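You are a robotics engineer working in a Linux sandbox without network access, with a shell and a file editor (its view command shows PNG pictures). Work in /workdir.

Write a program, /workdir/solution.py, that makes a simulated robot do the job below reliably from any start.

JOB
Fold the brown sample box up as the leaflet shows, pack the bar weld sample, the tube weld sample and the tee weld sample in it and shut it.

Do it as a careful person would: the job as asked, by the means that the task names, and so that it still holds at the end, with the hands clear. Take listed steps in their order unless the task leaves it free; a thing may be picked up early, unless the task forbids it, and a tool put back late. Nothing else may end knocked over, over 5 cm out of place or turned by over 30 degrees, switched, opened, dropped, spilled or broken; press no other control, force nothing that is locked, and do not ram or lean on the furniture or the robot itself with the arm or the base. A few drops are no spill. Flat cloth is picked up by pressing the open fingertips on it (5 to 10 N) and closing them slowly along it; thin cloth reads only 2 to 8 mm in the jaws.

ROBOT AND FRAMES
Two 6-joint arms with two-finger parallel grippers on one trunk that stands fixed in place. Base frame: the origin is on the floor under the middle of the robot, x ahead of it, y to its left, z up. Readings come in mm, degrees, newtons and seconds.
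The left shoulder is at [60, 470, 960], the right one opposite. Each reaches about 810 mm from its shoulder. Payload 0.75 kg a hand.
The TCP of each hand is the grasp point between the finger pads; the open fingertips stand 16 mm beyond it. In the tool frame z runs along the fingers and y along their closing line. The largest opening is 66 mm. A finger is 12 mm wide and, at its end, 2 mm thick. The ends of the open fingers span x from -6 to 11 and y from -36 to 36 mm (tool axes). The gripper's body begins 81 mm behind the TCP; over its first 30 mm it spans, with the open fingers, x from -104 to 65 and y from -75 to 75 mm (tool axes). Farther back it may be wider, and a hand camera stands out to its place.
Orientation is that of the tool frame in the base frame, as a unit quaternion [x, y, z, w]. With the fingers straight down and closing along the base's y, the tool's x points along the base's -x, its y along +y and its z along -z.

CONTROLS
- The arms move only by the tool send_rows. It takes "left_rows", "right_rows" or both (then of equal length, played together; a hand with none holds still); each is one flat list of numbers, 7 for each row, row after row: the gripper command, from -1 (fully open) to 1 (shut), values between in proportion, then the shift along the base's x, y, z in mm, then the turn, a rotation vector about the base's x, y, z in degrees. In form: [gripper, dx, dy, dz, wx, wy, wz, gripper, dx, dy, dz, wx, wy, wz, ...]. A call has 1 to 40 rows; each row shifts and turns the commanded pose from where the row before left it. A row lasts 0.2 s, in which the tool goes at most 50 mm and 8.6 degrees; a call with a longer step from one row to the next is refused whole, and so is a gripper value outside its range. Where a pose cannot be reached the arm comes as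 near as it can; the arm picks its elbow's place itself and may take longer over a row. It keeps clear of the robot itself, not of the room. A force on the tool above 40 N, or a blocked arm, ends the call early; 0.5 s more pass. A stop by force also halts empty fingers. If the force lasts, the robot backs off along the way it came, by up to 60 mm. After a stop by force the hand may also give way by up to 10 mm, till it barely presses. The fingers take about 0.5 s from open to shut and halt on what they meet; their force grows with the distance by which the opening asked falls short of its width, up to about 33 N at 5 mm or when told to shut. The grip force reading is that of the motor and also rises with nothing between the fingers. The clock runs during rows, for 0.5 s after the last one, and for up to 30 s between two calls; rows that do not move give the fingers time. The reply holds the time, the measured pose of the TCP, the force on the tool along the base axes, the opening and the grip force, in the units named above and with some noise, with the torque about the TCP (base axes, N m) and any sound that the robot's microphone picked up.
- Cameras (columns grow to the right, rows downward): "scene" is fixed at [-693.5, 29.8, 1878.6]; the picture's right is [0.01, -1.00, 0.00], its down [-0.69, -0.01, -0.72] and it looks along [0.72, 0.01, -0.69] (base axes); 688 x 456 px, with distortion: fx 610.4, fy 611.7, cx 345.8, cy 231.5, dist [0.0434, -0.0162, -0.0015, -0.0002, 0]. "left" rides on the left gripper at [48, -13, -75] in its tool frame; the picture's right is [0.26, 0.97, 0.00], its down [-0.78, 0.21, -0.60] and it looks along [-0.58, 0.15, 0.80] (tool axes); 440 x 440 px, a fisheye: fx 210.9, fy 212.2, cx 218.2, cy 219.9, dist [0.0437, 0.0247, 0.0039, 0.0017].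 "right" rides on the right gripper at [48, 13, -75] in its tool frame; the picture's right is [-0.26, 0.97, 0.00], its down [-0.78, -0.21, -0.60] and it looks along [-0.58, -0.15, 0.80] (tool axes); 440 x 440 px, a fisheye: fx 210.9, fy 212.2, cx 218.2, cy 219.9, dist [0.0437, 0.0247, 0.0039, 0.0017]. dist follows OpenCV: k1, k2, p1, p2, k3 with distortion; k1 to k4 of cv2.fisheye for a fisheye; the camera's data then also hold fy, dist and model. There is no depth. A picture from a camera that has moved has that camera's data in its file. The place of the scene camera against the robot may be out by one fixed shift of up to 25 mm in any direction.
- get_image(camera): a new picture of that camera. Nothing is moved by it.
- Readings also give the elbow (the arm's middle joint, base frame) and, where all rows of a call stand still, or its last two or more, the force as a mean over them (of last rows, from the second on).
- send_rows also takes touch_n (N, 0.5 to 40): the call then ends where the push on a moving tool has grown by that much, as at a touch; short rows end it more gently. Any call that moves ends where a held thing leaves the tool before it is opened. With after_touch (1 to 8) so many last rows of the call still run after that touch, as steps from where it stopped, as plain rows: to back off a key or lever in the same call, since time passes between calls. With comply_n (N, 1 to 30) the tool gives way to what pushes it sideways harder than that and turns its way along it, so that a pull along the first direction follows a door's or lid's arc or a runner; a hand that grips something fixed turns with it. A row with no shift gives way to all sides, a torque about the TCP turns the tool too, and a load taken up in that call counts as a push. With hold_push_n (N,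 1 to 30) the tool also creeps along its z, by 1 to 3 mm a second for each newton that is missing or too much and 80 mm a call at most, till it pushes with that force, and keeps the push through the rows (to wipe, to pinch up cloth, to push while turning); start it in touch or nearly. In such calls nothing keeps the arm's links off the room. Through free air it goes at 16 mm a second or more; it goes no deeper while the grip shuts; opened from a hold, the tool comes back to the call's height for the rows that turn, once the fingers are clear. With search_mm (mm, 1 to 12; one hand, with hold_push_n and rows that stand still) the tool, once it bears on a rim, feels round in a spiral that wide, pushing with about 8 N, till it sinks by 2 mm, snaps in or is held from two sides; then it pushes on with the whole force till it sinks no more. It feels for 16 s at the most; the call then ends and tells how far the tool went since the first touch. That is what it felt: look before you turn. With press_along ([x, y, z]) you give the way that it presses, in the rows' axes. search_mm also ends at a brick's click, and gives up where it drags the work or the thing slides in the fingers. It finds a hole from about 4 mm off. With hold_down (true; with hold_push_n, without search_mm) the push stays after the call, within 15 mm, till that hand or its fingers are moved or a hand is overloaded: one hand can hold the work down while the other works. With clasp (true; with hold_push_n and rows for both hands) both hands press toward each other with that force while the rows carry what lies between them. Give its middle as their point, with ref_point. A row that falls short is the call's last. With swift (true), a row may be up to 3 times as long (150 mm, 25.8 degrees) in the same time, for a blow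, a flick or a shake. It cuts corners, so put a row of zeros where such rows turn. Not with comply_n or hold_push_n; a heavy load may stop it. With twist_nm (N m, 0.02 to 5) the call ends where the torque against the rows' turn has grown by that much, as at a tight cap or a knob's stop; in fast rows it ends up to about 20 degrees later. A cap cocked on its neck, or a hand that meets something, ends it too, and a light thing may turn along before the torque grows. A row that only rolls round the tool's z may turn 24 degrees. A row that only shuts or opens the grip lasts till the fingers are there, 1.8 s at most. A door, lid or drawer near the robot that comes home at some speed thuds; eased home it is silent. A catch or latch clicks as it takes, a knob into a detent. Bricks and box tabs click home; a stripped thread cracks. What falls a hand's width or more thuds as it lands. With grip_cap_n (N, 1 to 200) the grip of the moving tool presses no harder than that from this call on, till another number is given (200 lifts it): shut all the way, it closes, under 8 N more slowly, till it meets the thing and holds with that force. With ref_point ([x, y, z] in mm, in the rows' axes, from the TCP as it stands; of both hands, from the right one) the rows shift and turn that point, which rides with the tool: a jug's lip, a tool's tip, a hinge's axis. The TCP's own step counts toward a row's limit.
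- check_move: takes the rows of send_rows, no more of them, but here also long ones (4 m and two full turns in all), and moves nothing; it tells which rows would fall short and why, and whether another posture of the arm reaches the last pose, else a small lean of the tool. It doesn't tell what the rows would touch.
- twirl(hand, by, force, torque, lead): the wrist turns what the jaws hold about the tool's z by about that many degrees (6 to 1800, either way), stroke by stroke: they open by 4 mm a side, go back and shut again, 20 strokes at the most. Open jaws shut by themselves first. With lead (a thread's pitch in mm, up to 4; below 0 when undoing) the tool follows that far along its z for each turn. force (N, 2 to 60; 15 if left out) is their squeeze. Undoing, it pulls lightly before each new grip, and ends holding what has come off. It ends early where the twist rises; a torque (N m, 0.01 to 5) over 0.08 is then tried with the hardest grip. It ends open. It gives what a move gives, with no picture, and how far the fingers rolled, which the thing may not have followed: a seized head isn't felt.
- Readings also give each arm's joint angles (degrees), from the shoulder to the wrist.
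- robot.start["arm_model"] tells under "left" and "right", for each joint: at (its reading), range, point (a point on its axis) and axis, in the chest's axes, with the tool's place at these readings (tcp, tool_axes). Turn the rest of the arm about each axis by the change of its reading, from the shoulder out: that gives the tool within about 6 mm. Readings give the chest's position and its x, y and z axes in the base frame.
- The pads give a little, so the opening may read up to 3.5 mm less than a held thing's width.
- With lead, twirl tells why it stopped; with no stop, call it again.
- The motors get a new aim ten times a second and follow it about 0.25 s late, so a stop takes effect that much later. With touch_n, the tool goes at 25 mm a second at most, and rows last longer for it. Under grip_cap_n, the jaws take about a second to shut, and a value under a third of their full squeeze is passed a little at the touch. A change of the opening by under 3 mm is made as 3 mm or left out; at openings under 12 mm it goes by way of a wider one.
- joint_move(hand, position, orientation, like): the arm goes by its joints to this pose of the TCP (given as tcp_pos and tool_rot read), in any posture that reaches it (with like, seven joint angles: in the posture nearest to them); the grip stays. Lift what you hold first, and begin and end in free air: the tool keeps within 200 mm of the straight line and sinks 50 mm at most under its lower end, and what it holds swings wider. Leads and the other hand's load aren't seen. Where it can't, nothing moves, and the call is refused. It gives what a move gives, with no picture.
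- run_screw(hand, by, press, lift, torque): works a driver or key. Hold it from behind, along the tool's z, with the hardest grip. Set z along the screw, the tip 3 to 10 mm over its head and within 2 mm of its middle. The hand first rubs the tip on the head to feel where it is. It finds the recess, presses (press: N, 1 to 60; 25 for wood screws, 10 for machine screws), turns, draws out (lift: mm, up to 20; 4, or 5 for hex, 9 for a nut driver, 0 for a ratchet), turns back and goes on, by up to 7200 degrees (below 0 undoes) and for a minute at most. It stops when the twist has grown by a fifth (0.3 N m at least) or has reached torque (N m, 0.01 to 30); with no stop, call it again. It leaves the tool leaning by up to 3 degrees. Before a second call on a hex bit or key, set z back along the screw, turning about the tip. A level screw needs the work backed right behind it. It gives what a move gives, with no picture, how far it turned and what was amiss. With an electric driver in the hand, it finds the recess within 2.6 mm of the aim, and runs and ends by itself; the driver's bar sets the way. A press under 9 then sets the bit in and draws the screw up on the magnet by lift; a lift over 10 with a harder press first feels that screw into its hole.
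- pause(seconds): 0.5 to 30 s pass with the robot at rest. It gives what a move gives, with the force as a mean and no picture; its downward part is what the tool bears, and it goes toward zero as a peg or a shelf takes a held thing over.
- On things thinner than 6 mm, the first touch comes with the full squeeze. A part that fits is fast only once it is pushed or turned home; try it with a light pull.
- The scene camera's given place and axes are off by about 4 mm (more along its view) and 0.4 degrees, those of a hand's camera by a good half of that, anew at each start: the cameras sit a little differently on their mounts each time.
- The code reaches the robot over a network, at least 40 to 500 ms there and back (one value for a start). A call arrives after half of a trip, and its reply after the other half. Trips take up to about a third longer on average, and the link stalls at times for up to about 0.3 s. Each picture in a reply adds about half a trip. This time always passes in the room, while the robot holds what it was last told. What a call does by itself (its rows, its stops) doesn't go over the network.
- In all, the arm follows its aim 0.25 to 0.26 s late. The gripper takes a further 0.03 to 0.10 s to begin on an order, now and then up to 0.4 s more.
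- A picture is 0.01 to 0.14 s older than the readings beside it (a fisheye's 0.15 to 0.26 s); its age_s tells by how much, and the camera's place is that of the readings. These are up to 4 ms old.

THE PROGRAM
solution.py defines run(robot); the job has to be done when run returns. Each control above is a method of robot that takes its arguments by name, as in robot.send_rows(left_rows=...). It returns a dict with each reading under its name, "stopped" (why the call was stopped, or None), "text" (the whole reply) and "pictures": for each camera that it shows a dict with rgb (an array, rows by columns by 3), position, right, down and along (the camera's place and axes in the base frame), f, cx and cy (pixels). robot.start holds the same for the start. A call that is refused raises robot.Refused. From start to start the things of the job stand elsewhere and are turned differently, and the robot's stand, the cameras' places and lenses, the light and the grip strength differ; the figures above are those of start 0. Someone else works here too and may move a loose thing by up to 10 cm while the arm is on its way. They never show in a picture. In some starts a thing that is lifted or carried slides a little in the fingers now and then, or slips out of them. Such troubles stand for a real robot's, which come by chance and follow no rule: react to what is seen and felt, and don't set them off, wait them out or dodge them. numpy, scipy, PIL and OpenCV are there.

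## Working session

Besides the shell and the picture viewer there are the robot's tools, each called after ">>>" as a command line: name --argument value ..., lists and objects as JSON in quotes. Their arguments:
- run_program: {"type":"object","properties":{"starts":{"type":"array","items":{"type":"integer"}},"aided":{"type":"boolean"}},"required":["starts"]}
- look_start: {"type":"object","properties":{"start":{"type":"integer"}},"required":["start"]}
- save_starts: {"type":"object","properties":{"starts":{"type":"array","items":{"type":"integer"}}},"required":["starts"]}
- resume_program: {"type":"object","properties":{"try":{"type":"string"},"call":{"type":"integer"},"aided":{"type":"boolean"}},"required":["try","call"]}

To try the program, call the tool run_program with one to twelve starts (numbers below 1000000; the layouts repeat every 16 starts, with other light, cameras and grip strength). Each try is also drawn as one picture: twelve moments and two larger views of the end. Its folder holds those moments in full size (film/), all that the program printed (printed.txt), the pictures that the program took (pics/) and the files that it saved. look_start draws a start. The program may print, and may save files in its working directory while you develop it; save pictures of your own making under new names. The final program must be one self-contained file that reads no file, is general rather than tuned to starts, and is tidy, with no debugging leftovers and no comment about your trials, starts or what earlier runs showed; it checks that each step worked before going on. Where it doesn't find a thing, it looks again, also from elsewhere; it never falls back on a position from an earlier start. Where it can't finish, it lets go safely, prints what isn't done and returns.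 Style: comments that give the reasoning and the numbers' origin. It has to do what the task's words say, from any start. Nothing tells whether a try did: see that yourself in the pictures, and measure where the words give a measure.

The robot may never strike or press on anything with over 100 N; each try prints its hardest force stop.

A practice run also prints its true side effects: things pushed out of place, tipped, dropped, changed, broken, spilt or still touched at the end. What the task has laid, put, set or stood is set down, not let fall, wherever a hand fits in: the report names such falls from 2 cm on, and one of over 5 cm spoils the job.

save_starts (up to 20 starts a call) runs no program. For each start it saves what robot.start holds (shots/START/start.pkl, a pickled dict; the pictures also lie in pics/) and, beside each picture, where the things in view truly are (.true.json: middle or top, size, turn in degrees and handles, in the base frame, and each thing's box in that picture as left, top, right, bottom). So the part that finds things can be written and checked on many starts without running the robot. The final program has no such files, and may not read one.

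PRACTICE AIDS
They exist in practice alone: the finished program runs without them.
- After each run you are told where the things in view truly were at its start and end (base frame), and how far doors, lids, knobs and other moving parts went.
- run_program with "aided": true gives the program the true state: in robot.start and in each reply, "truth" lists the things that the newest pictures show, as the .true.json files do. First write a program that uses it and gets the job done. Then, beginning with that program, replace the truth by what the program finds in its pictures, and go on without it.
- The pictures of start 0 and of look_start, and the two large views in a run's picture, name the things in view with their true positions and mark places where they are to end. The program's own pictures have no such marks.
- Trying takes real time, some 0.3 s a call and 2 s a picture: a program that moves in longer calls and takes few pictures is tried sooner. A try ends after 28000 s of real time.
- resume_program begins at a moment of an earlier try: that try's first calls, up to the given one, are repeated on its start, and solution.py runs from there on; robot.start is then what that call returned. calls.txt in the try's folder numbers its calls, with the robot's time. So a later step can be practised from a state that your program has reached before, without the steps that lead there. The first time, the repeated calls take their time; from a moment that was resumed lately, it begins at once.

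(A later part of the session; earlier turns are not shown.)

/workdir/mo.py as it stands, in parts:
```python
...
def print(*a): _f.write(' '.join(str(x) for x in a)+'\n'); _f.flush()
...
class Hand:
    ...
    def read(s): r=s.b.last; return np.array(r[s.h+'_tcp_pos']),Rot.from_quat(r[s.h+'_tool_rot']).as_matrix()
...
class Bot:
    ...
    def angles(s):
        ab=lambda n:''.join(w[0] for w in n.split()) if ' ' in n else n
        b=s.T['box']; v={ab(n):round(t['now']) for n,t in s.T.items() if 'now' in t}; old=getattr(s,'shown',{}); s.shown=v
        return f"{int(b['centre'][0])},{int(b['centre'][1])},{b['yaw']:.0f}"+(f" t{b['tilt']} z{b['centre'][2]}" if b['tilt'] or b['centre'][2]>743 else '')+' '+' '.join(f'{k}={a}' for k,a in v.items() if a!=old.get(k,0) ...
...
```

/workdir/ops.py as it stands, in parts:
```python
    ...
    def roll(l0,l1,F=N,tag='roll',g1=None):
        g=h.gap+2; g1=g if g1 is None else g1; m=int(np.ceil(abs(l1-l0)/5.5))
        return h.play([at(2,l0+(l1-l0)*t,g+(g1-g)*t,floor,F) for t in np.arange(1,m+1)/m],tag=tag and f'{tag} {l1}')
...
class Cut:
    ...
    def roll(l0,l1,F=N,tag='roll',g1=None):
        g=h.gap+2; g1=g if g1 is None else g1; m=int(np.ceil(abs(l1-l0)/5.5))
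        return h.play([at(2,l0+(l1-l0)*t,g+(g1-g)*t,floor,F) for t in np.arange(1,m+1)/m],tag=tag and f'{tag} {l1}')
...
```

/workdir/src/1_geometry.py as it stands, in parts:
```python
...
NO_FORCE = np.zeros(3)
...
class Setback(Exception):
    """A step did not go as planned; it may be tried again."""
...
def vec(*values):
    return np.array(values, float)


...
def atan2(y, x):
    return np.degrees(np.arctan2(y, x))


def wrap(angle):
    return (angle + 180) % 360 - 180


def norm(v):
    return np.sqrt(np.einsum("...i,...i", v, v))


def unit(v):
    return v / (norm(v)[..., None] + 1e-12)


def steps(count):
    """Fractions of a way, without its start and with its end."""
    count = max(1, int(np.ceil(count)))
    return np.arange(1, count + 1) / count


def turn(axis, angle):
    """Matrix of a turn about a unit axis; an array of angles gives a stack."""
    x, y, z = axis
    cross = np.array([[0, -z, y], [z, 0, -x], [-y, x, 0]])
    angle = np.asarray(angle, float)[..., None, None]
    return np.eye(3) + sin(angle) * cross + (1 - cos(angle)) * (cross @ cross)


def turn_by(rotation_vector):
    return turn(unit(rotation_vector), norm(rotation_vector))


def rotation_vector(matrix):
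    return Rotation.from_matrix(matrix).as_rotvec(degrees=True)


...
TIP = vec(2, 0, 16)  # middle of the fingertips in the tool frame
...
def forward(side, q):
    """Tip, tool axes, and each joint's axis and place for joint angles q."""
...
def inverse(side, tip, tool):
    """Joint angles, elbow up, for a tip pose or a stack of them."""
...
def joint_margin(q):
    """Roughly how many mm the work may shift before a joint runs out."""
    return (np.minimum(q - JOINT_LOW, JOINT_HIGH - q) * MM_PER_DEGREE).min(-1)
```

View /workdir/v/a.png

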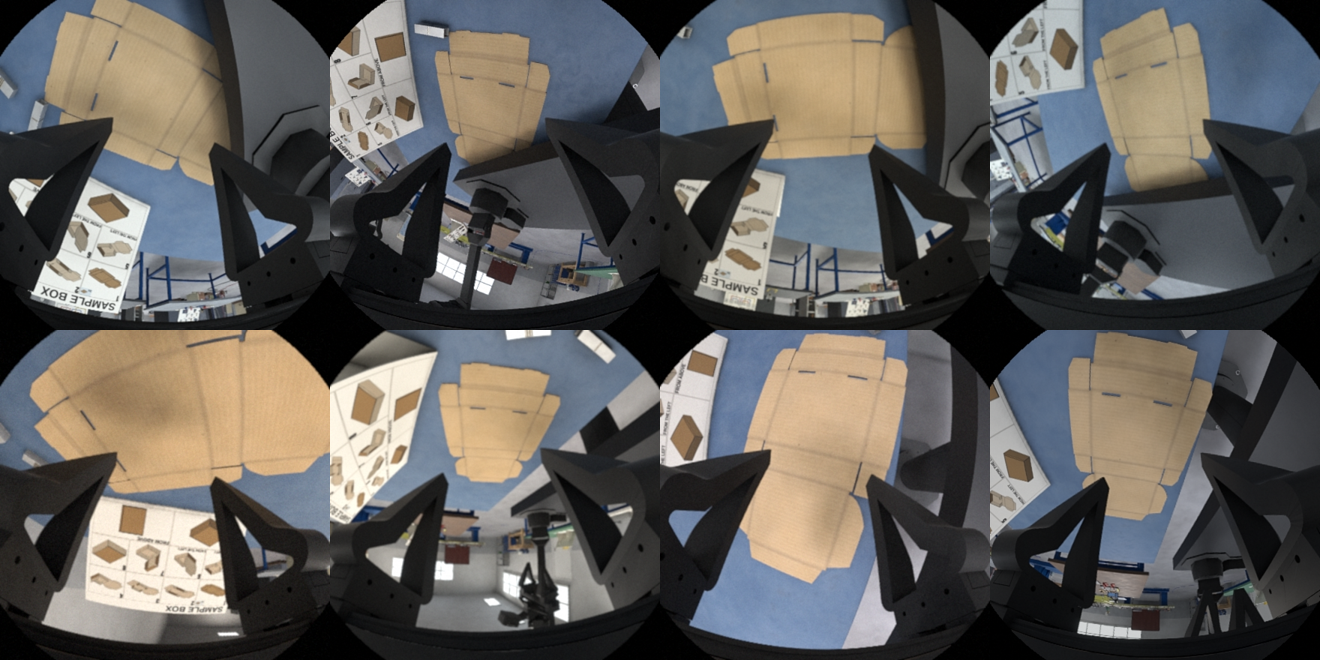

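```bash
cd /workdir; cat > src/2_arm.py <<'E'

# -------------------------------------------------------------------- arms

OPEN = 66
FULL_GRIP = 200  # as grip_cap_n, this lifts the cap

# Where the fingertips are to be, their opening, and the force they are to exert.
Pose = namedtuple("Pose", "tip tool gap push", defaults=(OPEN, NO_FORCE))

# The joints are springs with friction.  Fitted to commands and readings, in
# degrees: the lag from friction, its growth and the sag per N m of the arm's
# own weight, and the give per N m of a push.
LAG = vec(0.28, 0, 0.15, 0.22, 0.05, 0.3)
LAG_PER_NM = vec(0, 0.09, 0.06, 0, 0.1, 0)
SAG_PER_NM = vec(0, 0.11, 0.17, 0, 0.06, 0)
GIVE_PER_NM = vec(0.72, 0.24, 0.26, 1.15, 1.04, 2.9)


def own_weight(tool, axes, places):
    """Torque in N m that the links (about 0.8 kg each) put on each joint."""
    shoulder, _, elbow, wrist = places[:4]
    links = ((2, shoulder + 0.68 * (elbow - shoulder), 0.8), (3, (elbow + wrist) / 2, 0.85),
             (6, wrist + tool @ vec(-10, 0, 100), 0.8))
    torque = np.zeros(6)
    for carriers, centre, mass in links:
        lever = np.cross(axes[:carriers], centre - places[:carriers])
        torque[:carriers] -= lever[:, 2] * 9.81e-3 * mass
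    return torque


class Link:
    """The robot's calls, with the latest readings and a count of clicks heard."""

    def __init__(self, robot):
        self.robot, self.readings, self.clicks = robot, robot.start, 0

    def move(self, name, **arguments):
        try:
            self.readings = getattr(self.robot, name)(**arguments)
        except self.robot.Refused as refusal:
            raise Setback(f"{name} was refused: {refusal}") from None
        for line in self.readings["text"].splitlines():
            if line.startswith("heard"):
                self.clicks += line.count("click")
        return self.readings

    def wait(self, seconds):
        self.move("pause", seconds=seconds)


class Arm:
    """One arm, moved in true coordinates.

    The force readings are mostly friction, so pushes are not felt for: each
    joint is told to go as far past its aim as the push will bend it back.
    """

    def __init__(self, link, side):
        self.link, self.side = link, side
        self.offsets = np.zeros(6)  # true less read joint angles; the tracker sets them
        self.lead = np.zeros(6)     # the way each joint last moved, -1 to 1
        self.bias = np.zeros(6)     # what trim() has added to the commands
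        self.gap, self.push, self.cap = OPEN, NO_FORCE, FULL_GRIP
        self.lose_command()

    def reading(self):
        tool = Rotation.from_quat(self.link.readings[self.side + "_tool_rot"]).as_matrix()
        return vec(*self.link.readings[self.side + "_tcp_pos"]), tool

    def joints(self):
        tcp, tool = self.reading()
        return inverse(self.side, tcp + tool @ TIP, tool) + self.offsets

    def opening(self):
        return self.link.readings[self.side + "_finger_gap"]

    def aimed(self):
        return Pose(*forward(self.side, self.aim)[:2], self.gap, self.push)

    def lose_command(self):
        """Rows add up from the commanded pose, which is now only roughly known."""
        self.command, self.aim, self.adrift = self.reading(), self.joints(), True
        self.push = NO_FORCE

    def regain_command(self):
        """A joint move, to be made in free air, sets the commanded pose outright."""
        if self.adrift:
            tcp, tool = self.reading()
            self.link.move("joint_move", hand=self.side, position=tcp.tolist(),
                           orientation=Rotation.from_matrix(tool).as_quat().tolist(),
                           like=list(self.link.readings[self.side + "_joint angles"]))
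            self.command, self.aim, self.adrift = (tcp, tool), self.joints(), False

    def order(self, q, firm=False):
        """The opening and TCP pose to command so that the joints truly come to q."""
        tip, tool, axes, places = forward(self.side, q)
        weight = own_weight(tool, axes, places)
        bend = np.cross(axes, tip - places) @ self.push / 1000 * GIVE_PER_NM
        # Friction opposes the last motion, or the push when that is meant to be firm.
        self.lead = np.clip(10 * bend if firm else self.lead + 10 * (q - self.aim), -1, 1)
        self.aim = q
        told = (q - self.offsets + self.bias + bend - SAG_PER_NM * weight
                + self.lead * (LAG + LAG_PER_NM * abs(weight)))
        tip, tool = forward(self.side, told)[:2]
        return self.gap, tip - tool @ TIP, tool

    def trace(self, poses, pace=25, least=1, firm=False):
        """Orders along straight lines: pace mm and 6 degrees a row, least rows a pose."""
        orders = []
        for pose in poses:
            start = self.aimed()
            swing = rotation_vector(pose.tool @ start.tool.T)
            gap = start.gap or self.opening()
            for t in steps(max(least, norm(pose.tip - start.tip) / pace, norm(swing) / 6)):
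                q = inverse(self.side, start.tip + (pose.tip - start.tip) * t,
                            turn_by(swing * t) @ start.tool)
                if joint_margin(q) < -20 or abs(q - self.aim).max() > 60:
                    self.lose_command()
                    raise Setback(f"the {self.side} arm cannot follow its path")
                self.gap = pose.gap and gap + (pose.gap - gap) * t
                self.push = start.push + (pose.push - start.push) * t
                orders.append(self.order(q, firm))
        return orders

    def sweep(self, path):
        """Orders that run evenly by the joints through a list of joint angles."""
        orders = []
        for goal in path:
            start = self.aim
            marks = [forward(self.side, start + (goal - start) * t) for t in np.linspace(0, 1, 7)]
            rows = 6 * max(max(norm(b[0] - a[0]) / 45, norm(rotation_vector(b[1] @ a[1].T)) / 7.8)
                           for a, b in zip(marks, marks[1:]))
            orders += [self.order(start + (goal - start) * t) for t in steps(rows)]
        return orders

    def rows(self, orders):
        """Rows for as many orders as fit in a call, and the order behind each row."""
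        (tcp, tool), rows, owners = self.command, [], []
        for index, (gap, next_tcp, next_tool) in enumerate(orders):
            shift, swing = next_tcp - tcp, rotation_vector(next_tool @ tool.T)
            count = len(steps(max(norm(shift) / 49, norm(swing) / 8.5)))
            if len(owners) + count > 40:
                break
            rows += [1 - 2 * np.clip(gap / OPEN, 0, 1), *shift / count, *swing / count] * count
            owners += [index] * count
            tcp, tool = next_tcp, next_tool
        return [float(value) for value in rows], owners

    def send(self, orders, rest=0, cap=None):
        """Play orders, then stand still for rest rows; cap limits the squeeze."""
        orders = orders + orders[-1:] * rest
        options = {} if cap in (None, self.cap) else {"grip_cap_n": cap}
        self.cap = cap or self.cap
        restarts = 0
        while orders:
            rows, owners = self.rows(orders)
            reply = self.link.move("send_rows", **{self.side + "_rows": rows}, **options)
            options, stopped = {}, reply["stopped"]
            if stopped and "left the tool" in stopped and restarts < 3:
                # Card that rolls or slides between the jaws counts as lost; go on.
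                row = re.search(r"row (\d+)", stopped)
                orders = orders[owners[min(int(row[1]), len(owners)) - 1] if row else owners[-1]:]
                self.command, self.adrift, restarts = self.reading(), True, restarts + 1
            elif stopped or "out of reach" in reply["text"]:
                self.lose_command()
                raise Setback(stopped or f"the {self.side} arm fell short")
            else:
                self.command, orders = orders[owners[-1]][1:], orders[owners[-1] + 1:]

    def play(self, *poses, pace=25, least=1, firm=False, rest=0, cap=None):
        self.send(self.trace(poses, pace, least, firm), rest, cap)

    def trim(self, tolerance=0.8):
        """In free air, take out what the readings show to be left of the error."""
        for _ in range(2):
            joints = self.joints()
            if norm(forward(self.side, joints)[0] - self.aimed().tip) < tolerance:
                break
            self.bias = self.bias + 0.8 * (self.aim - joints)
            self.lead = np.clip(self.lead + 5 * (self.aim - joints), -1, 1)
            self.send([self.order(self.aim)], rest=1)

E
cat > src/3_box.py <<'E'

# ----------------------------------------------------------------- the box

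CARD = 3.0  # thickness; the hinges lie in its middle

# Panels of the flat blank, measured in pictures of it: name, parent, a point of
# the hinge, the way the panel extends from there, and its outline.  An angle is
# positive when the panel has been folded up and inward.
Panel = namedtuple("Panel", "name parent hinge outward outline")


def centred(name, parent, hinge_y, outward, right_half):
    half = np.array(right_half, float)
    return [Panel(name, parent, vec(0, hinge_y, CARD / 2), outward,
                  np.r_[half, half[::-1] * (-1, 1)])]


def paired(name, parent, hinge, outward, right_outline):
    outline = np.array(right_outline, float)
    return [Panel(f"{side} {name}", parent.format(side), vec(*hinge, CARD / 2) * (sign, 1, 1),
                  outward * (sign, 1, 1), (outline * (sign, 1))[::sign])
            for side, sign in (("right", 1), ("left", -1))]


PANELS = (
    centred("floor", None, 0, Y, [(91.5, 81.5), (91.5, -81.5)])
    + paired("side", "floor", (91.5, 0), X, [(91.5, 78.3), (140, 78.3), (140, -78.3), (91.5, -78.3)])
    + paired("front ear", "{} side", (116, -78.3), -Y,
             [(94, -78.3), (138.5, -78.3), (137.7, -118), (129.5, -138.8), (94, -138.8)])
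    + paired("back ear", "{} side", (116, 78.3), Y,
             [(94, 133.5), (129, 133.5), (137.7, 113), (138.5, 78.3), (94, 78.3)])
    + centred("front wall", "floor", -81.5, -Y, [(92, -81.5), (92, -129.6)])
    + centred("wall top", "front wall", -129.6, -Y, [(90, -129.6), (90, -136.5)])
    + centred("inner wall", "wall top", -136.5, -Y,
              [(87.5, -136.5), (87.5, -183), (69, -183), (67, -186), (35, -186), (33, -183)])
    + centred("back wall", "floor", 81.5, Y, [(92, 129.7), (92, 81.5)])
    + centred("lid", "back wall", 129.7, Y, [(87, 282), (87, 129.7)])
    + paired("wing", "lid", (87, 219), X,
             [(87, 276.5), (127, 260.5), (127, 179), (113.5, 154), (98.7, 138.2), (87, 133.5)])
    + centred("flap", "lid", 282, Y, [(72, 322.5), (82, 284)]))
PANEL = {panel.name: panel for panel in PANELS}
INDEX = {panel.name: index for index, panel in enumerate(PANELS)}
HINGES = [panel.name for panel in PANELS[1:]]
WIDTH = {panel.name: ((panel.outline - panel.hinge[:2]) @ panel.outward[:2]).max() for panel in PANELS}
CHART_ORIGIN = vec(-160, -200)


def lineage(name):
    return lineage(PANEL[name].parent) + [name] if name else []


def chart_blank():
    """Which panel lies at each square mm of the flat blank; -1 for none."""
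    chart = np.zeros((540, 320), np.uint8)
    for index, panel in enumerate(PANELS):
        cv2.fillPoly(chart, [np.round(panel.outline - CHART_ORIGIN).astype(np.int32)], index + 1)
    return chart.astype(int) - 1


def mark_edges(spacing, inset):
    """Points along the panels' outlines, with their outward normals and panels."""
    points, normals, owners = [], [], []
    for index, panel in enumerate(PANELS):
        for a, b in zip(panel.outline, np.roll(panel.outline, -1, 0)):
            length, along = norm(b - a), unit(b - a)
            if length > 12:
                for s in np.linspace(inset, length - inset, int(length / spacing) + 2):
                    points.append((*(a + along * s), CARD / 2))
                    normals.append((-along[1], along[0], 0))
                    owners.append(index)
    return np.array(points), np.array(normals), np.array(owners)


def mark_faces():
    """Points about 40 mm apart that stand for the whole card in collision checks."""
    points, _, owners = mark_edges(40, 0)
    inner = np.array([(x, y, CARD / 2) for x in (-45, 0, 45) for y in (-40, 0, 40, 170, 210, 250)])
    points = np.r_[points, inner]
    owners = np.r_[owners, np.where(inner[:, 1] < 100, INDEX["floor"], INDEX["lid"])]
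    kept = np.unique(np.round(points[:, :2] / 22), axis=0, return_index=True)[1]
    return points[kept], owners[kept]


CHART = chart_blank()
EDGE_POINTS, EDGE_NORMALS, EDGE_OWNERS = mark_edges(9, 3)
FACE_POINTS, FACE_OWNERS = mark_faces()
MOVED_BY = np.array([[hinge in lineage(panel.name) for hinge in HINGES] for panel in PANELS])

# Points where the card's outline shows from some eye.  along follows the edge,
# away leaves the card at right angles to the line of sight, and on_bench tells
# the edges that have no other panel behind them.
Outline = namedtuple("Outline", "points along away owners on_bench")


class Shape:
    """The blank with its creases at given angles, standing at a given place."""

    def __init__(self, angles, origin=np.zeros(3), yaw=0):
        self.axes, self.shifts = [turn(Z, yaw)], [origin]
        for panel in PANELS[1:]:
            axes, shift = self.axes[INDEX[panel.parent]], self.shifts[INDEX[panel.parent]]
            fold = turn((panel.outward[1], -panel.outward[0], 0), angles[panel.name])
            self.axes.append(axes @ fold)
            self.shifts.append(shift + axes @ (panel.hinge - fold @ panel.hinge))
        self.axes, self.shifts = np.array(self.axes), np.array(self.shifts)

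    def directions(self, flat, owners):
        return np.einsum("...ij,...j", self.axes[owners], flat)

    def points(self, flat, owners):
        return self.directions(flat, owners) + self.shifts[owners]

    def cloud(self):
        return self.points(FACE_POINTS, FACE_OWNERS)

    def crossings(self, eye, points):
        """For each sight line and panel, how far along it they cross (1 at the point)."""
        start = np.einsum("kji,kj->ki", self.axes, eye - self.shifts)
        way = np.einsum("kji,nj->nki", self.axes, points - eye)
        depth = (CARD / 2 - start[:, 2]) / np.where(abs(way[..., 2]) < 1e-6, 1e-6, way[..., 2])
        spot = start[:, :2] + depth[..., None] * way[..., :2] - CHART_ORIGIN + 0.5
        spot = np.clip(spot, 0, (319, 539)).astype(int)
        crossed = (CHART[spot[..., 1], spot[..., 0]] == np.arange(len(PANELS))) & (depth > 0)
        return np.where(crossed, depth, np.inf)

    def outline(self, eye):
        owners = EDGE_OWNERS
        middle, outward = self.points(EDGE_POINTS, owners), self.directions(EDGE_NORMALS, owners)
        face = self.axes[owners, :, 2]
        # The cut edge has two rims; the outline is the one where exactly one of
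        # the adjoining surfaces faces the eye.
        sight = middle - eye
        rim = -np.sign((sight * face).sum(1) * (sight * outward).sum(1))[:, None] * face
        points, along = middle + rim * CARD / 2, np.cross(outward, face)
        away = unit(np.cross(along, sight))
        away *= np.sign((away * (outward + rim)).sum(1))[:, None]
        # Look 0.012 rad (2.5 pixels) past the edge for other card.
        depth = self.crossings(eye, points + away * 0.012 * norm(sight)[:, None]).min(1)
        seen = (depth > 1 + 8 / norm(sight)) & (norm(np.cross(along, unit(sight))) > 0.3)
        return Outline(points[seen], along[seen], away[seen], owners[seen], np.isinf(depth[seen]))

E
python3 - <<'E'
exec(open('/workdir/src/1_geometry.py').read()+open('/workdir/src/2_arm.py').read()+open('/workdir/src/3_box.py').read())
print(len(EDGE_POINTS),len(FACE_POINTS),WIDTH)
for p in PANELS:
    o=p.outline; print(p.name,np.sign((o[:,0]*np.roll(o[:,1],-1)-o[:,1]*np.roll(o[:,0],-1)).sum()),end='; ')
import time; a={h:0 for h in HINGES}; t=time.time()
for i in range(20): o=Shape(a).outline(vec(0,0,300))
print((time.time()-t)/20,len(o.points),o.on_bench.sum())
E
```

```text
744 125 {'floor': np.float64(81.5), 'right side': np.float64(48.5), 'left side': np.float64(48.5), 'right front ear': np.float64(60.500000000000014), 'left front ear': np.float64(60.500000000000014), 'right back ear': np.float64(55.2), 'left back ear': np.float64(55.2), 'front wall': np.float64(48.099999999999994), 'wall top': np.float64(6.900000000000006), 'inner wall': np.float64(49.5), 'back wall': np.float64(48.19999999999999), 'lid': np.float64(152.3), 'right wing': np.float64(40.0), 'left wing': np.float64(40.0), 'flap': np.float64(40.5)}
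floor -1.0; right side -1.0; left side -1.0; right front ear -1.0; left front ear -1.0; right back ear -1.0; left back ear -1.0; front wall -1.0; wall top -1.0; inner wall -1.0; back wall -1.0; lid -1.0; right wing -1.0; left wing -1.0; flap -1.0; 0.0012218832969665527 225 225
```

```bash
cd /workdir; for r in 024 025 026; do echo == $r; ./o $r | cut -c1-120 | head -32; done; echo; ./o 022 | grep -v PIC | cut -c1-110 | tail -22
```

```text
== 024
249 l close err [-1.3 -5.4 1.2] 1d F [6 -8 12] gap 51.5 | 380,343,-2 wt=5 iw=92
250 l roll 26 err [-2.5 -3.3 0.6] 1d F [1 -1 19] gap 50.4 | 381,346,-4 fw=28 wt=9 iw=97
251 l roll 48 err [-1.9 -2.4 1.2] 1d F [-1 -1 28] gap 50.1 | 381,346,-4 ls=85 fw=49 iw=102
held 381,346,-4 
255 l open err [-2.2 -3.0 0.0 ] 0d F [0 0 -6] gap 66.1 | 380,376,-2 fw=19 wt=4 iw=90
256 PIC left 380,376,-2 
257 PIC scene 380,376,-2 
262 l close err [-2.6 -3.1 0.6] 1d F [-1 -4 12] gap 50.4 | 380,373,-2 
263 l roll 26 err [-1.6 -2.1 -1.2] 1d F [1 -1 19] gap 45.6 | 380,373,-2 lfe=84 fw=52
264 l roll 48 err [-1.2 -3.2 -0.7] 1d F [-6 -2 23] gap 44.8 | 380,373,-2 ls=84 lfe=87 fw=75 rs=82 rfe=87
265 l squeeze err [-1.0 -3.1 0.3] 1d F [-8 -1 26] gap 42.6 | 381,373,-2 fw=76
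held 381,373,-2 
269 l open err [-2.0 -1.1 -1.2] 0d F [0 1 -6] gap 66.1 | 384,381,-2 lfe=84 fw=43 wt=2 iw=72 rfe=86
270 PIC left 384,381,-2 
271 PIC scene 384,381,-2 
276 l close err [0.6 1.1 0.7] 0d F [4 -3 9] gap 39.2 | 385,380,-2 fw=42 rfe=85
277 l roll 26 err [0.9 5.5 -3.8] 1d F [2 0 10] gap 20.7 | 385,379,-3 ls=83 lfe=89 fw=89 wt=3 iw=66 rfe=89
278 l roll 48 err [1.4 -1.5 -1.7] 2d F [-6 -4 18] gap 18.8 | 385,378,-3 ls=60 lfe=154 fw=111 wt=9 iw=55 rs=60 rfe=154
279 l squeeze err [1.7 -0.1 -3.6] 1d F [1 -3 14] gap 14.6 | 385,378,-3 ls=53 lfe=156 fw=116 wt=8 iw=46 rs=53 rfe=157
held 385,378,-3 ls=49 fw=119 wt=7 iw=42 rs=49
283 l open err [1.5 0.0 1.3] 0d F [0 1 -5] gap 55.4 | 386,382,-3 ls=70 lfe=93 fw=65 wt=2 iw=56 rs=69 rfe=93
284 PIC left 386,382,-3 
285 PIC scene 386,382,-3 
== 025
276 l close err [0.7 0.7 0.9] 0d F [5 -4 9] gap 40.6 | 385,379,-2 fw=42 rfe=85
277 l roll 26 err [1.2 6.4 -4.6] 1d F [1 1 9] gap 20.2 | 385,378,-3 ls=83 lfe=90 fw=90 iw=64 rfe=90
278 l roll 30 err [1.3 -2.1 -0.3] 1d F [2 -3 15] gap 19.0 | 385,378,-3 ls=79 lfe=123 fw=94 iw=58 rs=81 rfe=131
279 l squeeze err [1.4 -1.7 -0.3] 1d F [5 -3 13] gap 18.5 | 385,378,-3 ls=78 lfe=124 fw=95 iw=57 rfe=137
held 385,378,-3 ls=70 lfe=141 fw=102 iw=45 rs=71 rfe=142
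283 l open err [2.0 -0.1 1.5] 1d F [0 0 -5] gap 55.7 | 386,387,-2 lfe=84 fw=57 iw=66 rfe=86
284 PIC left 386,387,-2 
287 l roll [66.0 11.0 77.] err [-0.2 4.8 -4.0 ] 1d F [1 -1 5] gap 65.8 | 386,387,-2 fw=56 iw=70
288 l roll [77.0 25.0 83.] err [-2.0 1.9 -4.8] 0d F [-5 3 3] gap 65.8 | 386,387,-2 
289 l roll [84.0 42.0 88.] err [-2.8 -0.1 -4.0 ] 1d F [-5 2 5] gap 53.5 | 388,408,-2 fw=40 wt=4 iw=78
290 l roll [88.0 57.0 86.] err [-4.6 1.7 -5.8] 1d F [-7 4 4] gap 36.1 | 388,420,-2 fw=46
STOP stopped in row 5 (left hand): the held thing left the tool; the comman
291 l roll [90.0 72.0 92.] err [0.0 0.0 0.] 0d F [-2 1 3] gap 12.9 | 393,412,-2 fw=68 wt=1 iw=49
STOP stopped in row 5 (left hand): the held thing left the tool; the comman
292 l roll [90.0 80.0 98.] err [0.0 0.0 0.] 0d F [0 0 2] gap 10.4 | 395,401,-2 fw=73 iw=41
293 l squeeze err [2.2 -1.1 1.5] 1d F [-4 2 0] gap 2.2 | 396,392,-1 lfe=89 fw=88 wt=-3 iw=17 rfe=89
294 l down err [2.7 -1.0 3.5] 1d F [0 1 18] gap 2.0 | 397,391,-1 iw=16
295 PIC left 397,391,-1 
297 l up err [3.2 -1.5 3.9] 1d F [-1 2 -7] gap 2.0 | 398,391,-1 t1 z743.0 bw=1
298 l loose err [3.8 -2.3 4.7] 1d F [0 1 -5] gap 16.2 | 398,405,-1 lfe=84 fw=64 wt=2 iw=41 lbe=84 bw=0 rfe=86 rbe=83
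299 PIC left 398,405,-1 
300 PIC scene 398,405,-1 fw=63
== 026
276 l close err [0.2 1.1 0.7] 0d F [2 -4 10] gap 39.5 | 385,379,-2 rfe=85
277 l roll 26 err [0.6 6.2 -4.3] 1d F [3 1 13] gap 19.9 | 385,378,-3 ls=83 lfe=90 fw=90 wt=3 iw=63 rfe=90
held 385,378,-3 
STOP stopped in row 3 (left hand): the held thing left the tool; the comman
281 l open err [8.0 -1.7 6.0 ] 2d F [1 0 -6] gap 55.7 | 393,386,-2 lfe=84 fw=51 wt=2 iw=72 rfe=86
282 PIC left 393,386,-2 
289 l roll [59.2 6.0 84.4] err [0.6 1.5 -2.9] 0d F [1 -2 4] gap 65.8 | 393,390,-2 fw=53 wt=5 iw=97 rfe=85
290 l roll [74.0 14.0 91.4] err [-0.2 -0.0 -0.5] 0d F [0 1 9] gap 65.5 | 392,394,-3 ls=85 lfe=89 fw=62 wt=6 iw=108 rs=85
291 l roll [85.0 27.0 96.4] err [0.4 -4.8 9.3] 1d F [-15 4 31] gap 61.3 | 392,394,-3 ls=90 lfe=91 fw=66 iw=114 rs=90 rfe
STOP stopped in row 5 (left hand): the force on the tool passed its limit a
292 l roll [92.0 45.0 90.] err [0.0 0.0 0.] 0d F [4 -2 3] gap 52.4 | 398,390,-3 lfe=92 rs=91 rfe=95
STOP stopped in row 5 (left hand): the force on the tool passed its limit a
293 l roll [94.0 60.0 92.] err [0.0 0.0 0.] 0d F [1 0 2] gap 41.4 | 400,388,-3 lfe=90 fw=65 rs=90 rfe=94
STOP stopped in row 3 (left hand): the force on the tool passed its limit a
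294 l roll [94.0 72.0 96.] err [0.0 0.0 0.] 0d F [1 0 3] gap 30.8 | 402,385,-3 lfe=88 fw=63 rfe=91
STOP stopped in row 4 (left hand): the force on the tool passed its limit a
295 l roll [92.0 80.0 100.] err [0.0 0.0 0.] 0d F [5 -3 0] gap 17.1 | 410,377,-2 fw=62 rfe=88
296 l squeeze err [1.8 -1.7 1.3] 1d F [-5 3 -1] gap 0.0 | 411,368,-2 ls=89 lfe=87 fw=58 iw=113 rs=89 rfe=87
297 l down err [2.3 -1.1 2.7] 1d F [4 -1 16] gap 0.0 | 412,368,-2 ls=90 lfe=88 fw=59 iw=114 rs=90 rfe=88
298 PIC left 412,368,-2 
300 l up err [2.3 -1.5 4.1] 1d F [0 1 -6] gap 0.0 | 411,369,-2 ls=88 lfe=86 fw=58 iw=109 rs=86 rfe=86
301 l loose err [3.3 -1.9 5.1] 1d F [0 0 -5] gap 16.0 | 412,374,-2 ls=87 fw=59
302 PIC left 412,374,-2 
303 PIC scene 412,374,-2 

held 391,224,0 
153 l leave err [1.7 0.4 0.9] 0d F [0 -2 -5] gap 13.7 | 391,224,0 bw=0 rfe=86
160 r hold err [0.6 -2.0 3.9] 0d F [-9 -9 30] gap 0.0 | 388,216,-1 rfe=85
163 l grip err [2.8 1.0 -2.1] 0d F [0 -1 2] gap 2.0 | 388,216,-1 ls=85
164 l ear err [2.2 -2.8 -0.6] 1d F [8 -9 -5] gap 1.7 | 388,216,-1 t1 z742.0 ls=86 lfe=146 fw=-2 iw=1
held 388,216,-1 t1 z742.0 ls=85 fw=-3 wt=1 iw=2 bw=1
167 l leave err [-1.6 -0.1 -4.0 ] 0d F [0 1 -5] gap 13.7 | 388,216,-1 ls=86 lfe=84 fw=-1 wt=0 iw=1 bw=0
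174 l land err [-0.8 -1.3 1.8] 1d F [3 -4 27] gap 65.0 | 385,209,-2 fw=0 iw=0
175 l close err [-0.8 -3.1 1.4] 1d F [4 -9 14] gap 56.3 | 385,206,-2 wt=1
176 l roll 28 err [-1.8 4.4 -5.7] 1d F [4 -7 9] gap 31.9 | 386,211,-2 wt=0 rbe=84
177 l back 15 err [-0.6 2.6 -3.7] 1d F [-7 8 9] gap 0.0 | 386,203,-2 
178 l open err [1.6 -0.3 -2.3] 1d F [-8 11 1] gap 63.3 | 388,223,-2 
183 l land err [0.8 -1.3 1.8] 1d F [-1 1 25] gap 65.0 | 388,223,-2 
184 l close err [0.8 -2.9 1.4] 1d F [6 -9 12] gap 55.2 | 388,220,-2 wt=1
185 l roll 28 err [-1.7 -0.3 -1.5] 1d F [4 -5 10] gap 42.6 | 388,227,-3 wt=10 iw=21 lbe=85
186 l back 15 err [-1.1 -4.6 2.6] 1d F [-4 4 10] gap 38.6 | 386,231,-2 wt=3 iw=15
187 l open err [1.2 -0.7 -0.2] 0d F [-8 12 1] gap 63.0 | 386,240,-2 fw=-1 wt=-1 iw=5 rfe=84
192 l land err [2.0 -0.3 1.8] 0d F [-3 3 26] gap 64.7 | 386,240,-2 
193 l close err [1.5 -4.2 1.5] 1d F [8 -11 12] gap 55.4 | 386,236,-2 fw=0 wt=0
194 l roll 28 err [-2.1 -0.3 -1.6] 2d F [7 -6 11] gap 42.6 | 387,243,-4 lfe=83 wt=9 iw=26
195 l back 15 err [-1.3 -5.4 2.1] 1d F [-5 3 10] gap 40.9 | 384,245,-3 wt=4 iw=20
196 l open err [-0.3 -0.9 -0.6] 0d F [-8 10 1] gap 63.6 | 385,257,-3 wt=-2 iw=6
```

```bash
cd /workdir; cat > src/4_vision.py <<'E'

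# ------------------------------------------------------------------ seeing

CARD_HUE, BENCH_HUE = 1, -1


def pick_up(image, spots):
    """Values of an image at a 2-D array of pixel positions; 0 outside it."""
    if not spots.size:
        return np.zeros(spots.shape[:-1], np.float32)
    return cv2.remap(image, np.ascontiguousarray(spots, np.float32), None, cv2.INTER_LINEAR)


def twist(axis, through):
    """Spin and velocity of space per degree of a turn about an axis."""
    spin = np.radians(axis)
    return np.r_[spin, np.cross(through, spin)]


def camera_pose(picture):
    return vec(*picture["position"]), np.column_stack([picture[k] for k in ("right", "down", "along")])


class View:
    """A hand camera's picture, sorted by hue, and the pose it was taken from."""

    def __init__(self, side, picture, mount):
        self.side, self.mount, self.dist = side, mount, picture["dist"]
        self.focal, self.centre = vec(picture["f"], picture["fy"]), vec(picture["cx"], picture["cy"])
        eye, axes = camera_pose(picture)
        tool = axes @ mount[1].T
        self.joints = inverse(side, eye - tool @ mount[0], tool)
        self.correct(np.zeros(12))

        image = cv2.GaussianBlur(picture["rgb"].astype(np.float32), (0, 0), 0.7)
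        self.grey, self.warmth = image.mean(2), image[..., 0] - image[..., 2]
        hue = self.warmth / (3 * self.grey + 30)
        # Whatever the colour cast, grey lies 0.105 above the blue bench in this
        # hue and the card 0.13 above grey.
        blue = (hue < -0.04) & (self.grey > 50)
        enough = blue.sum() > 2000
        hue -= np.median(hue[blue]) + 0.105 if enough else 0.01
        self.bench_grey = np.median(self.grey[blue]) if enough else 110
        self.kind = (((hue > 0.06) * CARD_HUE + (hue < -0.055) * BENCH_HUE) * (self.grey > 28)).astype(np.float32)

    def correct(self, errors):
        """Apply the arm's six joint offsets and the six errors of the camera's mount."""
        self.tip, self.tool, axes, places = forward(self.side, self.joints + errors[:6])
        self.eye = self.tip + self.tool @ (self.mount[0] + errors[6:9])
        self.axes = self.tool @ turn_by(errors[9:]) @ self.mount[1]
        self.twists = np.array([twist(*joint) for joint in zip(axes, places)]
                               + [np.r_[0, 0, 0, axis] for axis in self.tool.T]
                               + [twist(axis, self.eye) for axis in self.tool.T])

    def project(self, points):
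        ray = (points - self.eye.astype(points.dtype)) @ self.axes.astype(points.dtype)
        off_axis = norm(ray[..., :2]) + 1e-6
        angle = np.arctan2(off_axis, ray[..., 2])
        k1, k2, k3, k4 = map(float, self.dist)
        square = angle * angle
        scale = angle * (1 + square * (k1 + square * (k2 + square * (k3 + square * k4)))) / off_axis
        return ray[..., :2] * scale[..., None] * self.focal.astype(ray.dtype) + self.centre.astype(ray.dtype)

    def unhindered(self, points):
        """True where the picture shows a point beyond the reach of the own fingers."""
        past_tips = unit(np.cross(self.tip - self.eye, self.tool[:, 1]))
        past_tips *= np.sign(past_tips @ self.tool[:, 0])
        sight, spots = unit(points - self.eye), self.project(points)
        in_frame = ((spots > 3) & (spots < np.array(self.grey.shape[::-1]) - 4)).all(-1)
        return in_frame & (sight @ past_tips > 0.08) & (sight @ self.axes[:, 2] > cos(62))

    def across(self, outline):
        """Pixels of outline points, the outward normals there, and pixels per mm along them."""
        spots = self.project(outline.points)
        slope = np.stack([self.project(outline.points + step) - spots for step in np.eye(3)], -1)
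        normal = unit(np.einsum("nij,nj->ni", slope, outline.along))[:, ::-1] * (1, -1)
        normal *= np.sign(np.einsum("ni,nij,nj->n", normal, slope, outline.away))[:, None]
        return spots, normal, np.einsum("ni,nij->nj", normal, slope)

    def find_edges(self, spots, normal, reach):
        """Pixels along each normal to the nearest step from card to bench, and if there is one."""
        ticks = np.arange(-reach - 3, reach + 3.1, 0.5)
        line = spots[:, None] + ticks[:, None] * normal[:, None]
        warmth, kind = pick_up(self.warmth, line), pick_up(self.kind, line)
        fall = warmth[:, 4:-8] - warmth[:, 8:-4]
        valid = (kind[:, 1:-11] > 0.5) & (kind[:, 11:-1] < -0.5)
        best = (fall * valid / (1 + abs(ticks[6:-6]) / reach / 4)).argmax(1)
        rows, inner = np.arange(len(best)), best.clip(1, fall.shape[1] - 2)
        a, b, c = (fall[rows, inner + k] for k in (-1, 0, 1))
        between = np.clip((c - a) / np.maximum(2 * (2 * b - a - c), 1e-6), -1, 1)
        return ticks[inner + 6] + 0.5 * between, valid[rows, best] & (b > 8)

    def judge(self, shape):
        """Counts of outline points borne out and belied, and a score for inner edges."""
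        outline = shape.outline(self.eye)
        step = outline.away * 0.012 * norm(outline.points - self.eye)[:, None]
        spots = self.project(np.stack([outline.points - step, outline.points + step]))
        (inside, outside), grey = pick_up(self.kind, spots), pick_up(self.grey, spots) + 10
        known = (abs(inside) > 0.5) & (abs(outside) > 0.5)
        fits = (inside > 0.5) & (np.where(outline.on_bench, -outside, outside) > 0.5)
        # Card in front of card shows only by its shading; 15 % counts as a clear step.
        shading = np.minimum(abs(np.log(grey[0] / grey[1])) / 0.15, 1) - 0.35
        return ((fits & outline.on_bench).sum(), (known & ~fits).sum(),
                0.7 * shading[fits & ~outline.on_bench].sum())

    def score(self, shape):
        hits, misses, shading = self.judge(shape)
        return hits - misses + shading


# The tracker's state: per arm six joint offsets and six mount errors, then the
# box's x, y, z (the bench top) and yaw, then the crease angles.
ERRORS = {"left": slice(0, 12), "right": slice(12, 24)}
ORIGIN, YAW, ANGLES = slice(24, 27), 27, slice(28, None)
PLACE = [24, 25, YAW]
SLOT = {name: 28 + index for index, name in enumerate(HINGES)}
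BENCH_HEIGHT = 740  # a work bench's; only the first guess

# Spreads to begin with, from the stated 2 to 6 degrees at the hand and 2 mm at the mount.
ARM_SPREAD = vec(1.2, 1, 1, 2, 2, 2, 2, 2, 2, 0.3, 0.3, 0.3)
# What differs from picture to picture: the camera's pose, and a bias of all edges in pixels.
JITTER = vec(0.4, 0.4, 0.4, 0.1, 0.1, 0.1, 0.3)


def shape_of(state):
    return Shape(dict(zip(HINGES, state[ANGLES])), state[ORIGIN], state[YAW])


class Tracker:
    """A Kalman filter for the box and the arms' errors, fed with the card's outline."""

    def __init__(self):
        self.mean = np.zeros(28 + len(HINGES))
        self.mean[ORIGIN][2] = BENCH_HEIGHT
        self.cov = np.diag(np.r_[ARM_SPREAD, ARM_SPREAD, 50, 50, 6, 15, [0.3] * len(HINGES)] ** 2)
        self.outcomes = [{}]  # ways the last action may have left the creases

    def shape(self):
        return shape_of(self.mean)

    def angles(self):
        return dict(zip(HINGES, self.mean[ANGLES]))

    def place(self):
        return self.mean[PLACE]

    def height(self):
        return self.mean[ORIGIN][2]

    def corrected(self, view):
        view.correct(self.mean[ERRORS[view.side]])
        return view

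    def may_have_moved(self, place=None):
        if place is not None:
            self.mean[PLACE] = place
        self.cov[PLACE, PLACE] += vec(30, 30, 10) ** 2

    def expect(self, *outcomes, nudged=()):
        """Note that the box was handled; the first outcome is the intended one."""
        self.may_have_moved()
        self.outcomes = list(outcomes) or self.outcomes
        for name, slot in SLOT.items():
            self.mean[slot] = self.outcomes[0].get(name, self.mean[slot])
            if name in nudged or abs(self.mean[slot]) > 3:
                self.cov[slot, slot] += (3 if name in nudged else 0.8) ** 2

    def slide(self, view, state, reach):
        """Shift and turn the box on a grid till its outline lies between card and bench."""
        outline = shape_of(state).outline(view.eye)
        points, away = outline.points[outline.on_bench][::2], outline.away[outline.on_bench][::2]
        pitch = max(6, reach / 10)
        pairs = np.r_[points - away * pitch, points + away * pitch]
        weights = np.repeat([1, -1], len(points))
        kind = cv2.GaussianBlur(view.kind, (0, 0), pitch / 3)
        # Turning about the middle of the view keeps turn and shift apart.
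        pivot = view.eye + view.tool[:, 2] * (state[ORIGIN][2] - view.eye[2]) / view.tool[2, 2]
        ticks = pitch * np.arange(-round(reach / pitch), round(reach / pitch) + 1)
        shifts = np.array([(x, y, 0) for x in ticks for y in ticks], np.float32)
        trials = []
        for angle in ticks[abs(ticks) <= reach / 2] / 2:
            turned = ((pairs - pivot) @ turn(Z, angle).T + pivot).astype(np.float32)
            score = pick_up(kind, view.project(turned + shifts[:, None])) @ weights
            score -= (norm(shifts) + 4 * abs(angle)) * 2 / reach
            trials.append((score.max(), angle, score.argmax()))
        _, angle, best = max(trials)
        state = state.copy()
        state[ORIGIN] = turn(Z, angle) @ (state[ORIGIN] - pivot) + pivot + shifts[best]
        state[YAW] += angle
        return state

    def swing(self, view, state, name):
        """Try one crease at all angles, in steps of 3 mm at its far edge, and keep the best."""
        lever = {"back wall": 240, "lid": 190, "front wall": 90}.get(name, 55)
        angles = np.arange(0, 125, np.degrees(3 / lever))
        angles = angles[abs(angles - state[SLOT[name]]) < 9000 / lever]
        trial, scores = state.copy(), []
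        for angle in angles:
            trial[SLOT[name]] = angle
            scores.append(view.score(shape_of(trial)) - abs(angle - state[SLOT[name]]) / 15)
        return angles[np.argmax(scores)]

    def refine(self, view, guess, mean, cov, reaches):
        """Robust Gauss-Newton fit to the edges found within each reach, in pixels."""
        n, errors = len(mean), ERRORS[view.side]
        certainty = np.diag(np.r_[np.zeros(n), JITTER ** -2])
        certainty[:n, :n] = np.linalg.inv(cov)
        prior, state = np.r_[mean, np.zeros(7)], np.r_[guess, np.zeros(7)]
        for reach in reaches:
            view.correct(state[errors] + np.r_[np.zeros(6), state[n:n + 6]])
            shape = shape_of(state[:n])
            outline = shape.outline(view.eye)
            spots, normal, gain = view.across(outline)
            offset, found = view.find_edges(spots, normal, reach)
            offset, found = offset - state[-1], found & outline.on_bench
            # Every unknown moves the edge points by a twist, so one product gives the slopes.
            lever = np.c_[np.cross(outline.points, gain), gain]
            hinges = np.array([twist(axes @ np.cross(panel.outward, Z), axes @ panel.hinge + shift)
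                               for panel, axes, shift in zip(PANELS, shape.axes, shape.shifts)][1:])
            slopes = np.zeros((len(offset), n + 7))
            slopes[:, errors] = -lever @ view.twists.T
            slopes[:, ORIGIN], slopes[:, YAW] = gain, lever @ twist(Z, state[ORIGIN])
            slopes[:, 28:n] = lever @ hinges.T * MOVED_BY[outline.owners]
            slopes[:, n:-1], slopes[:, -1] = slopes[:, errors][:, 6:], 1
            step = np.zeros(n + 7)
            for scale in (reach / 2, reach / 3, reach / 4, reach / 4):
                weighted = slopes.T * found / (1 + ((offset - slopes @ step) / scale) ** 2)
                total = certainty + weighted @ slopes
                step = np.linalg.solve(total, certainty @ (prior - state) + weighted @ offset)
            state += step
        return state[:n], np.linalg.inv(total)[:n, :n]

    def fit(self, view, outcome, reach):
        """State and spread that explain a view, starting from one outcome."""
        mean, cov = self.mean.copy(), self.cov.copy()
        slots = [SLOT[name] for name in outcome]
        mean[slots] = list(outcome.values())
        cov[slots], cov[:, slots] = 0, 0
        cov[slots, slots] = 15 ** 2
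        state = self.slide(self.corrected(view), mean, reach)
        state = self.refine(view, state, mean, cov, (10, 7, 4))[0]
        state[slots] = mean[slots]
        for name in list(outcome) * min(2, len(outcome)):
            state[SLOT[name]] = mean[SLOT[name]] = self.swing(view, state, name)
        cov[slots, slots] = 4 ** 2
        state, spread = self.refine(view, state, mean, cov, (5, 3, 2.5))
        surprise = (state - mean) @ np.linalg.solve(cov, state - mean)
        return view.score(shape_of(state)), view.judge(shape_of(state)), surprise, state, spread

    def observe(self, view, reach=55):
        """Update from a view; False, and no change, if the model does not explain it."""
        fits = [self.fit(view, outcome, reach) for outcome in self.outcomes]
        _, (hits, misses, _), surprise, state, spread = max(fits, key=lambda fit: fit[0])
        good = hits >= 30 and misses <= 0.2 * hits and surprise < 80
        if good:
            self.mean, self.cov, self.outcomes = state, spread, [{}]
        self.corrected(view)
        return good

    def find_blank(self, views):
        """Match the flat outline to the views that show most card, and start from the best."""
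        cell, half = 8, 45
        grid = bench_grid(cell, self.height(), margin=360)
        plans = [pick_up(view.kind, view.project(grid)) for view in views]
        flat = np.mgrid[-half:half + 1, -half:half + 1].transpose(1, 2, 0) * cell
        trials = []
        for index in np.argsort([-(plan > 0.5).sum() for plan in plans])[:3]:
            matches = []
            for yaw in range(-180, 180, 8):
                spot = np.clip(flat @ turn(Z, yaw)[:2, :2] - CHART_ORIGIN, 0, (319, 539)).astype(int)
                card = CHART[spot[..., 1], spot[..., 0]] >= 0
                template = 2.0 * card - ndimage.maximum_filter(card, 7)
                match = cv2.matchTemplate(plans[index], template.astype(np.float32), cv2.TM_CCORR)
                i, j = np.unravel_index(match.argmax(), match.shape)
                matches.append((match[i, j], *grid[i + half, j + half, :2], yaw))
            # The blank is nearly alike at both ends, so the other way round is tried too.
            best = max(matches)
            for match in (best, max(m for m in matches if abs(wrap(m[3] - best[3])) > 90)):
                self.mean[PLACE] = match[1:]
                trials.append((self.fit(views[index], {}, 40)[0], index, match[1:]))
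        _, index, self.mean[PLACE] = max(trials)
        return self.observe(views[index], 40) and views[index]

E
cat > src/5_bench.py <<'E'

# --------------------------------------------------------------- the bench

MAP_LOW, MAP_HIGH, MAP_CELL = vec(60, -720), vec(960, 900), 5
PLATFORM_EDGE, PLATFORM_TOP = 190, 833  # the robot's own, as check_move reports them
STAND_HEIGHT = 270                      # of the leaflet on its stand
SAMPLE_HEIGHT = 22                      # the tallest sample lies 20 high

# A sample lying flat: its middle, the heading of its long axis, and its size.
Sample = namedtuple("Sample", "centre heading length width")


def bench_grid(cell, height, margin=0, low=MAP_LOW, high=MAP_HIGH):
    x, y = (np.arange(a - margin, b + margin, cell) for a, b in zip(low, high))
    return np.stack(np.broadcast_arrays(x[:, None], y, height), -1).astype(np.float32)


def signed_distance(mask):
    """Distance in mm from a set of map cells, negative inside it."""
    if mask.all() or not mask.any():
        return np.full(mask.shape, -999 if mask.all() else 999, np.float32)
    outside, inside = (cv2.distanceTransform(m.astype(np.uint8), cv2.DIST_L2, 5) for m in (~mask, mask))
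    return (outside - inside) * MAP_CELL


def opened(mask, size):
    kernel = cv2.getStructuringElement(cv2.MORPH_ELLIPSE, (size, size))
    return cv2.morphologyEx(mask.astype(np.uint8), cv2.MORPH_OPEN, kernel) > 0


def convex_hull(mask):
    hull = np.zeros(mask.shape, np.uint8)
    if mask.any():
        cv2.fillConvexPoly(hull, cv2.convexHull(cv2.findNonZero(mask.astype(np.uint8))), 1)
    return hull > 0


def prism_distance(beside, above):
    return np.hypot(np.maximum(beside, 0), np.maximum(above, 0)) + np.minimum(np.maximum(beside, above), 0)


def bright_blobs(view, grid, allowed):
    """Samples on a patch of a level plane: what is neither card nor bench, and bright."""
    cell = grid[1, 0, 0] - grid[0, 0, 0]
    spots = view.project(grid)
    grey, clear = pick_up(view.grey, spots), view.unhindered(grid)
    plain = (abs(pick_up(view.kind, spots)) < 0.5) & (grey > 0.55 * view.bench_grey)
    plain = cv2.morphologyEx((plain & clear & allowed).astype(np.uint8), cv2.MORPH_CLOSE, np.ones((3, 3)))
    labels, count = ndimage.label(opened(plain, 5))
    cut_off = set(labels[ndimage.maximum_filter(~clear, 5)])
    blobs = []
    for label, window in enumerate(ndimage.find_objects(labels), 1):
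        mine = labels[window] == label
        if (label not in cut_off and 800 < mine.sum() * cell ** 2 < 9000
                and np.percentile(grey[window][mine], 70) > 1.1 * view.bench_grey):
            points = grid[window][mine][:, :2].astype(float)
            spread, axes = np.linalg.eigh(np.cov(points.T))
            width, length = np.sqrt(12 * spread)  # as of an evenly filled rectangle
            if length < 150:
                blobs.append(Sample(points.mean(0), atan2(axes[1, 1], axes[0, 1]), length, width))
    return blobs


class Bench:
    """Maps of the bench top: its extent, what stands on it, and the loose samples."""

    def __init__(self, tracker, views):
        self.tracker = tracker
        grid = bench_grid(MAP_CELL, tracker.height())
        blue, bright = np.zeros((2, *grid.shape[:2]))
        for view in map(tracker.corrected, views):
            spots, clear = view.project(grid), view.unhindered(grid)
            kind = pick_up(view.kind, spots)
            blue += clear & (kind < -0.5)
            bright += clear & (kind > -0.5) & (pick_up(view.grey, spots) > view.bench_grey)
        crossings = tracker.shape().crossings(vec(0, 0, 1e6), grid.reshape(-1, 3))
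        blank = np.isfinite(crossings.min(1)).reshape(blue.shape)
        free = opened(blue > 0, 3) | ndimage.maximum_filter(blank, 5) & (grid[..., 0] > PLATFORM_EDGE)
        # The bench is convex: it is the hull of the blue that hangs together with the blank.
        labels = ndimage.label(opened(free, 7))[0]
        top = convex_hull(labels == np.bincount(labels[blank & (labels > 0)], minlength=1).argmax())
        # A thing that stands there hides its footing from every view; samples are too small to count.
        labels, count = ndimage.label(opened(top & ~free & (bright > 0), 3))
        standing = np.zeros_like(top)
        for label in range(1, count + 1):
            if opened(labels == label, 15).any():
                standing |= convex_hull(opened(labels == label, 5))
        self.inside, self.standing = -signed_distance(top), signed_distance(standing)
        self.set_samples([])
        for view in views:
            self.spot_samples(view)

    def cells(self, points):
        index = ((points[..., :2] - MAP_LOW) / MAP_CELL + 0.5).astype(np.int32)
        rows, columns = self.inside.shape
        return index[..., 0].clip(0, rows - 1), index[..., 1].clip(0, columns - 1)

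    def support(self, points):
        """How far points are inside the bench's edge."""
        return self.inside[self.cells(points)]

    def set_samples(self, samples):
        self.samples = samples
        mask = np.zeros(self.inside.shape, np.uint8)
        for sample in samples:
            corners = cv2.boxPoints(((0, 0), (sample.length, sample.width), sample.heading))
            cells = (corners + sample.centre - MAP_LOW)[:, ::-1] / MAP_CELL
            cv2.fillConvexPoly(mask, np.round(cells).astype(np.int32), 1)
        self.loose = signed_distance(mask > 0)

    def spot_samples(self, view):
        """Replace what is known of the samples by what a view shows of its part of the bench."""
        height = self.tracker.height() + SAMPLE_HEIGHT / 2
        middle = view.eye + view.tool[:, 2] * (height - view.eye[2]) / view.tool[2, 2]
        grid = bench_grid(2.5, height, 0, np.maximum(middle[:2] - 400, MAP_LOW), np.minimum(middle[:2] + 400, MAP_HIGH))
        allowed = (self.support(grid) > 5) & (self.standing[self.cells(grid)] > 10) & (grid[..., 0] > PLATFORM_EDGE)
        seen = [blob for blob in bright_blobs(view, grid, allowed)
                if blob.length > 50 and self.standing[self.cells(blob.centre)] > 25 and not self.in_tray(blob.centre)]
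        kept = []
        for sample in self.samples:
            point = np.r_[sample.centre, height][None, None]
            gone = view.unhindered(point).all() and pick_up(view.kind, view.project(point)).max() < -0.5
            if not gone and all(norm(blob.centre - sample.centre) > 25 for blob in seen):
                kept.append(sample)
        self.set_samples(kept + seen)
        return seen

    def in_tray(self, point):
        x, y, yaw = self.tracker.place()
        return (abs((point - (x, y)) @ turn(Z, yaw)[:2, :2]) < PANEL["floor"].outline[0] + 5).all()

    def room(self, centres, radii):
        """Least clearance of each set of balls, less margins for what the maps may be out by."""
        cells, up = self.cells(centres), centres[..., 2] - self.tracker.height()
        stand = prism_distance(self.standing[cells], up - STAND_HEIGHT) - 20
        samples = prism_distance(self.loose[cells], up - SAMPLE_HEIGHT) - 6
        # Card that lies flat passes under the platform.
        platform = prism_distance(centres[..., 0] - PLATFORM_EDGE, centres[..., 2] - PLATFORM_TOP) - 15
        platform = np.where(up + radii < 10, 999, platform)
        return (np.minimum(np.minimum(stand, samples), platform) - radii).min(-1)


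# Balls that enclose a hand, from the fingertips: three to a finger (these move
# with the opening), the rail's ends, motor, camera, camera mount and wrist.
HAND_BALLS = np.array([(0, 3, -10), (0, -3, -10), (0, 8, -41), (0, -8, -41), (0, 10, -71), (0, -10, -71),
                       (0, 48, -111), (0, -48, -111), (0, 0, -141), (38, 0, -106), (-74, 0, -136), (0, 0, -216)], float)
HAND_RADII = vec(9, 9, 18, 18, 27, 27, 27, 27, 45, 27, 36, 45)
FINGER_SIGN = vec(1, -1, 1, -1, 1, -1, 0, 0, 0, 0, 0, 0)


def hand_balls(tip, tool, gap):
    balls = HAND_BALLS + np.outer(FINGER_SIGN, Y) * gap / 2
    return tip[..., None, :] + balls @ np.swapaxes(tool, -1, -2)


def cloud_room(centres, radii, cloud):
    """Least clearance of each set of balls from a cloud of points."""
    return (norm(centres[..., None, :] - cloud).min(-1) - radii).min(-1)

E
```

```text
(no output)
```

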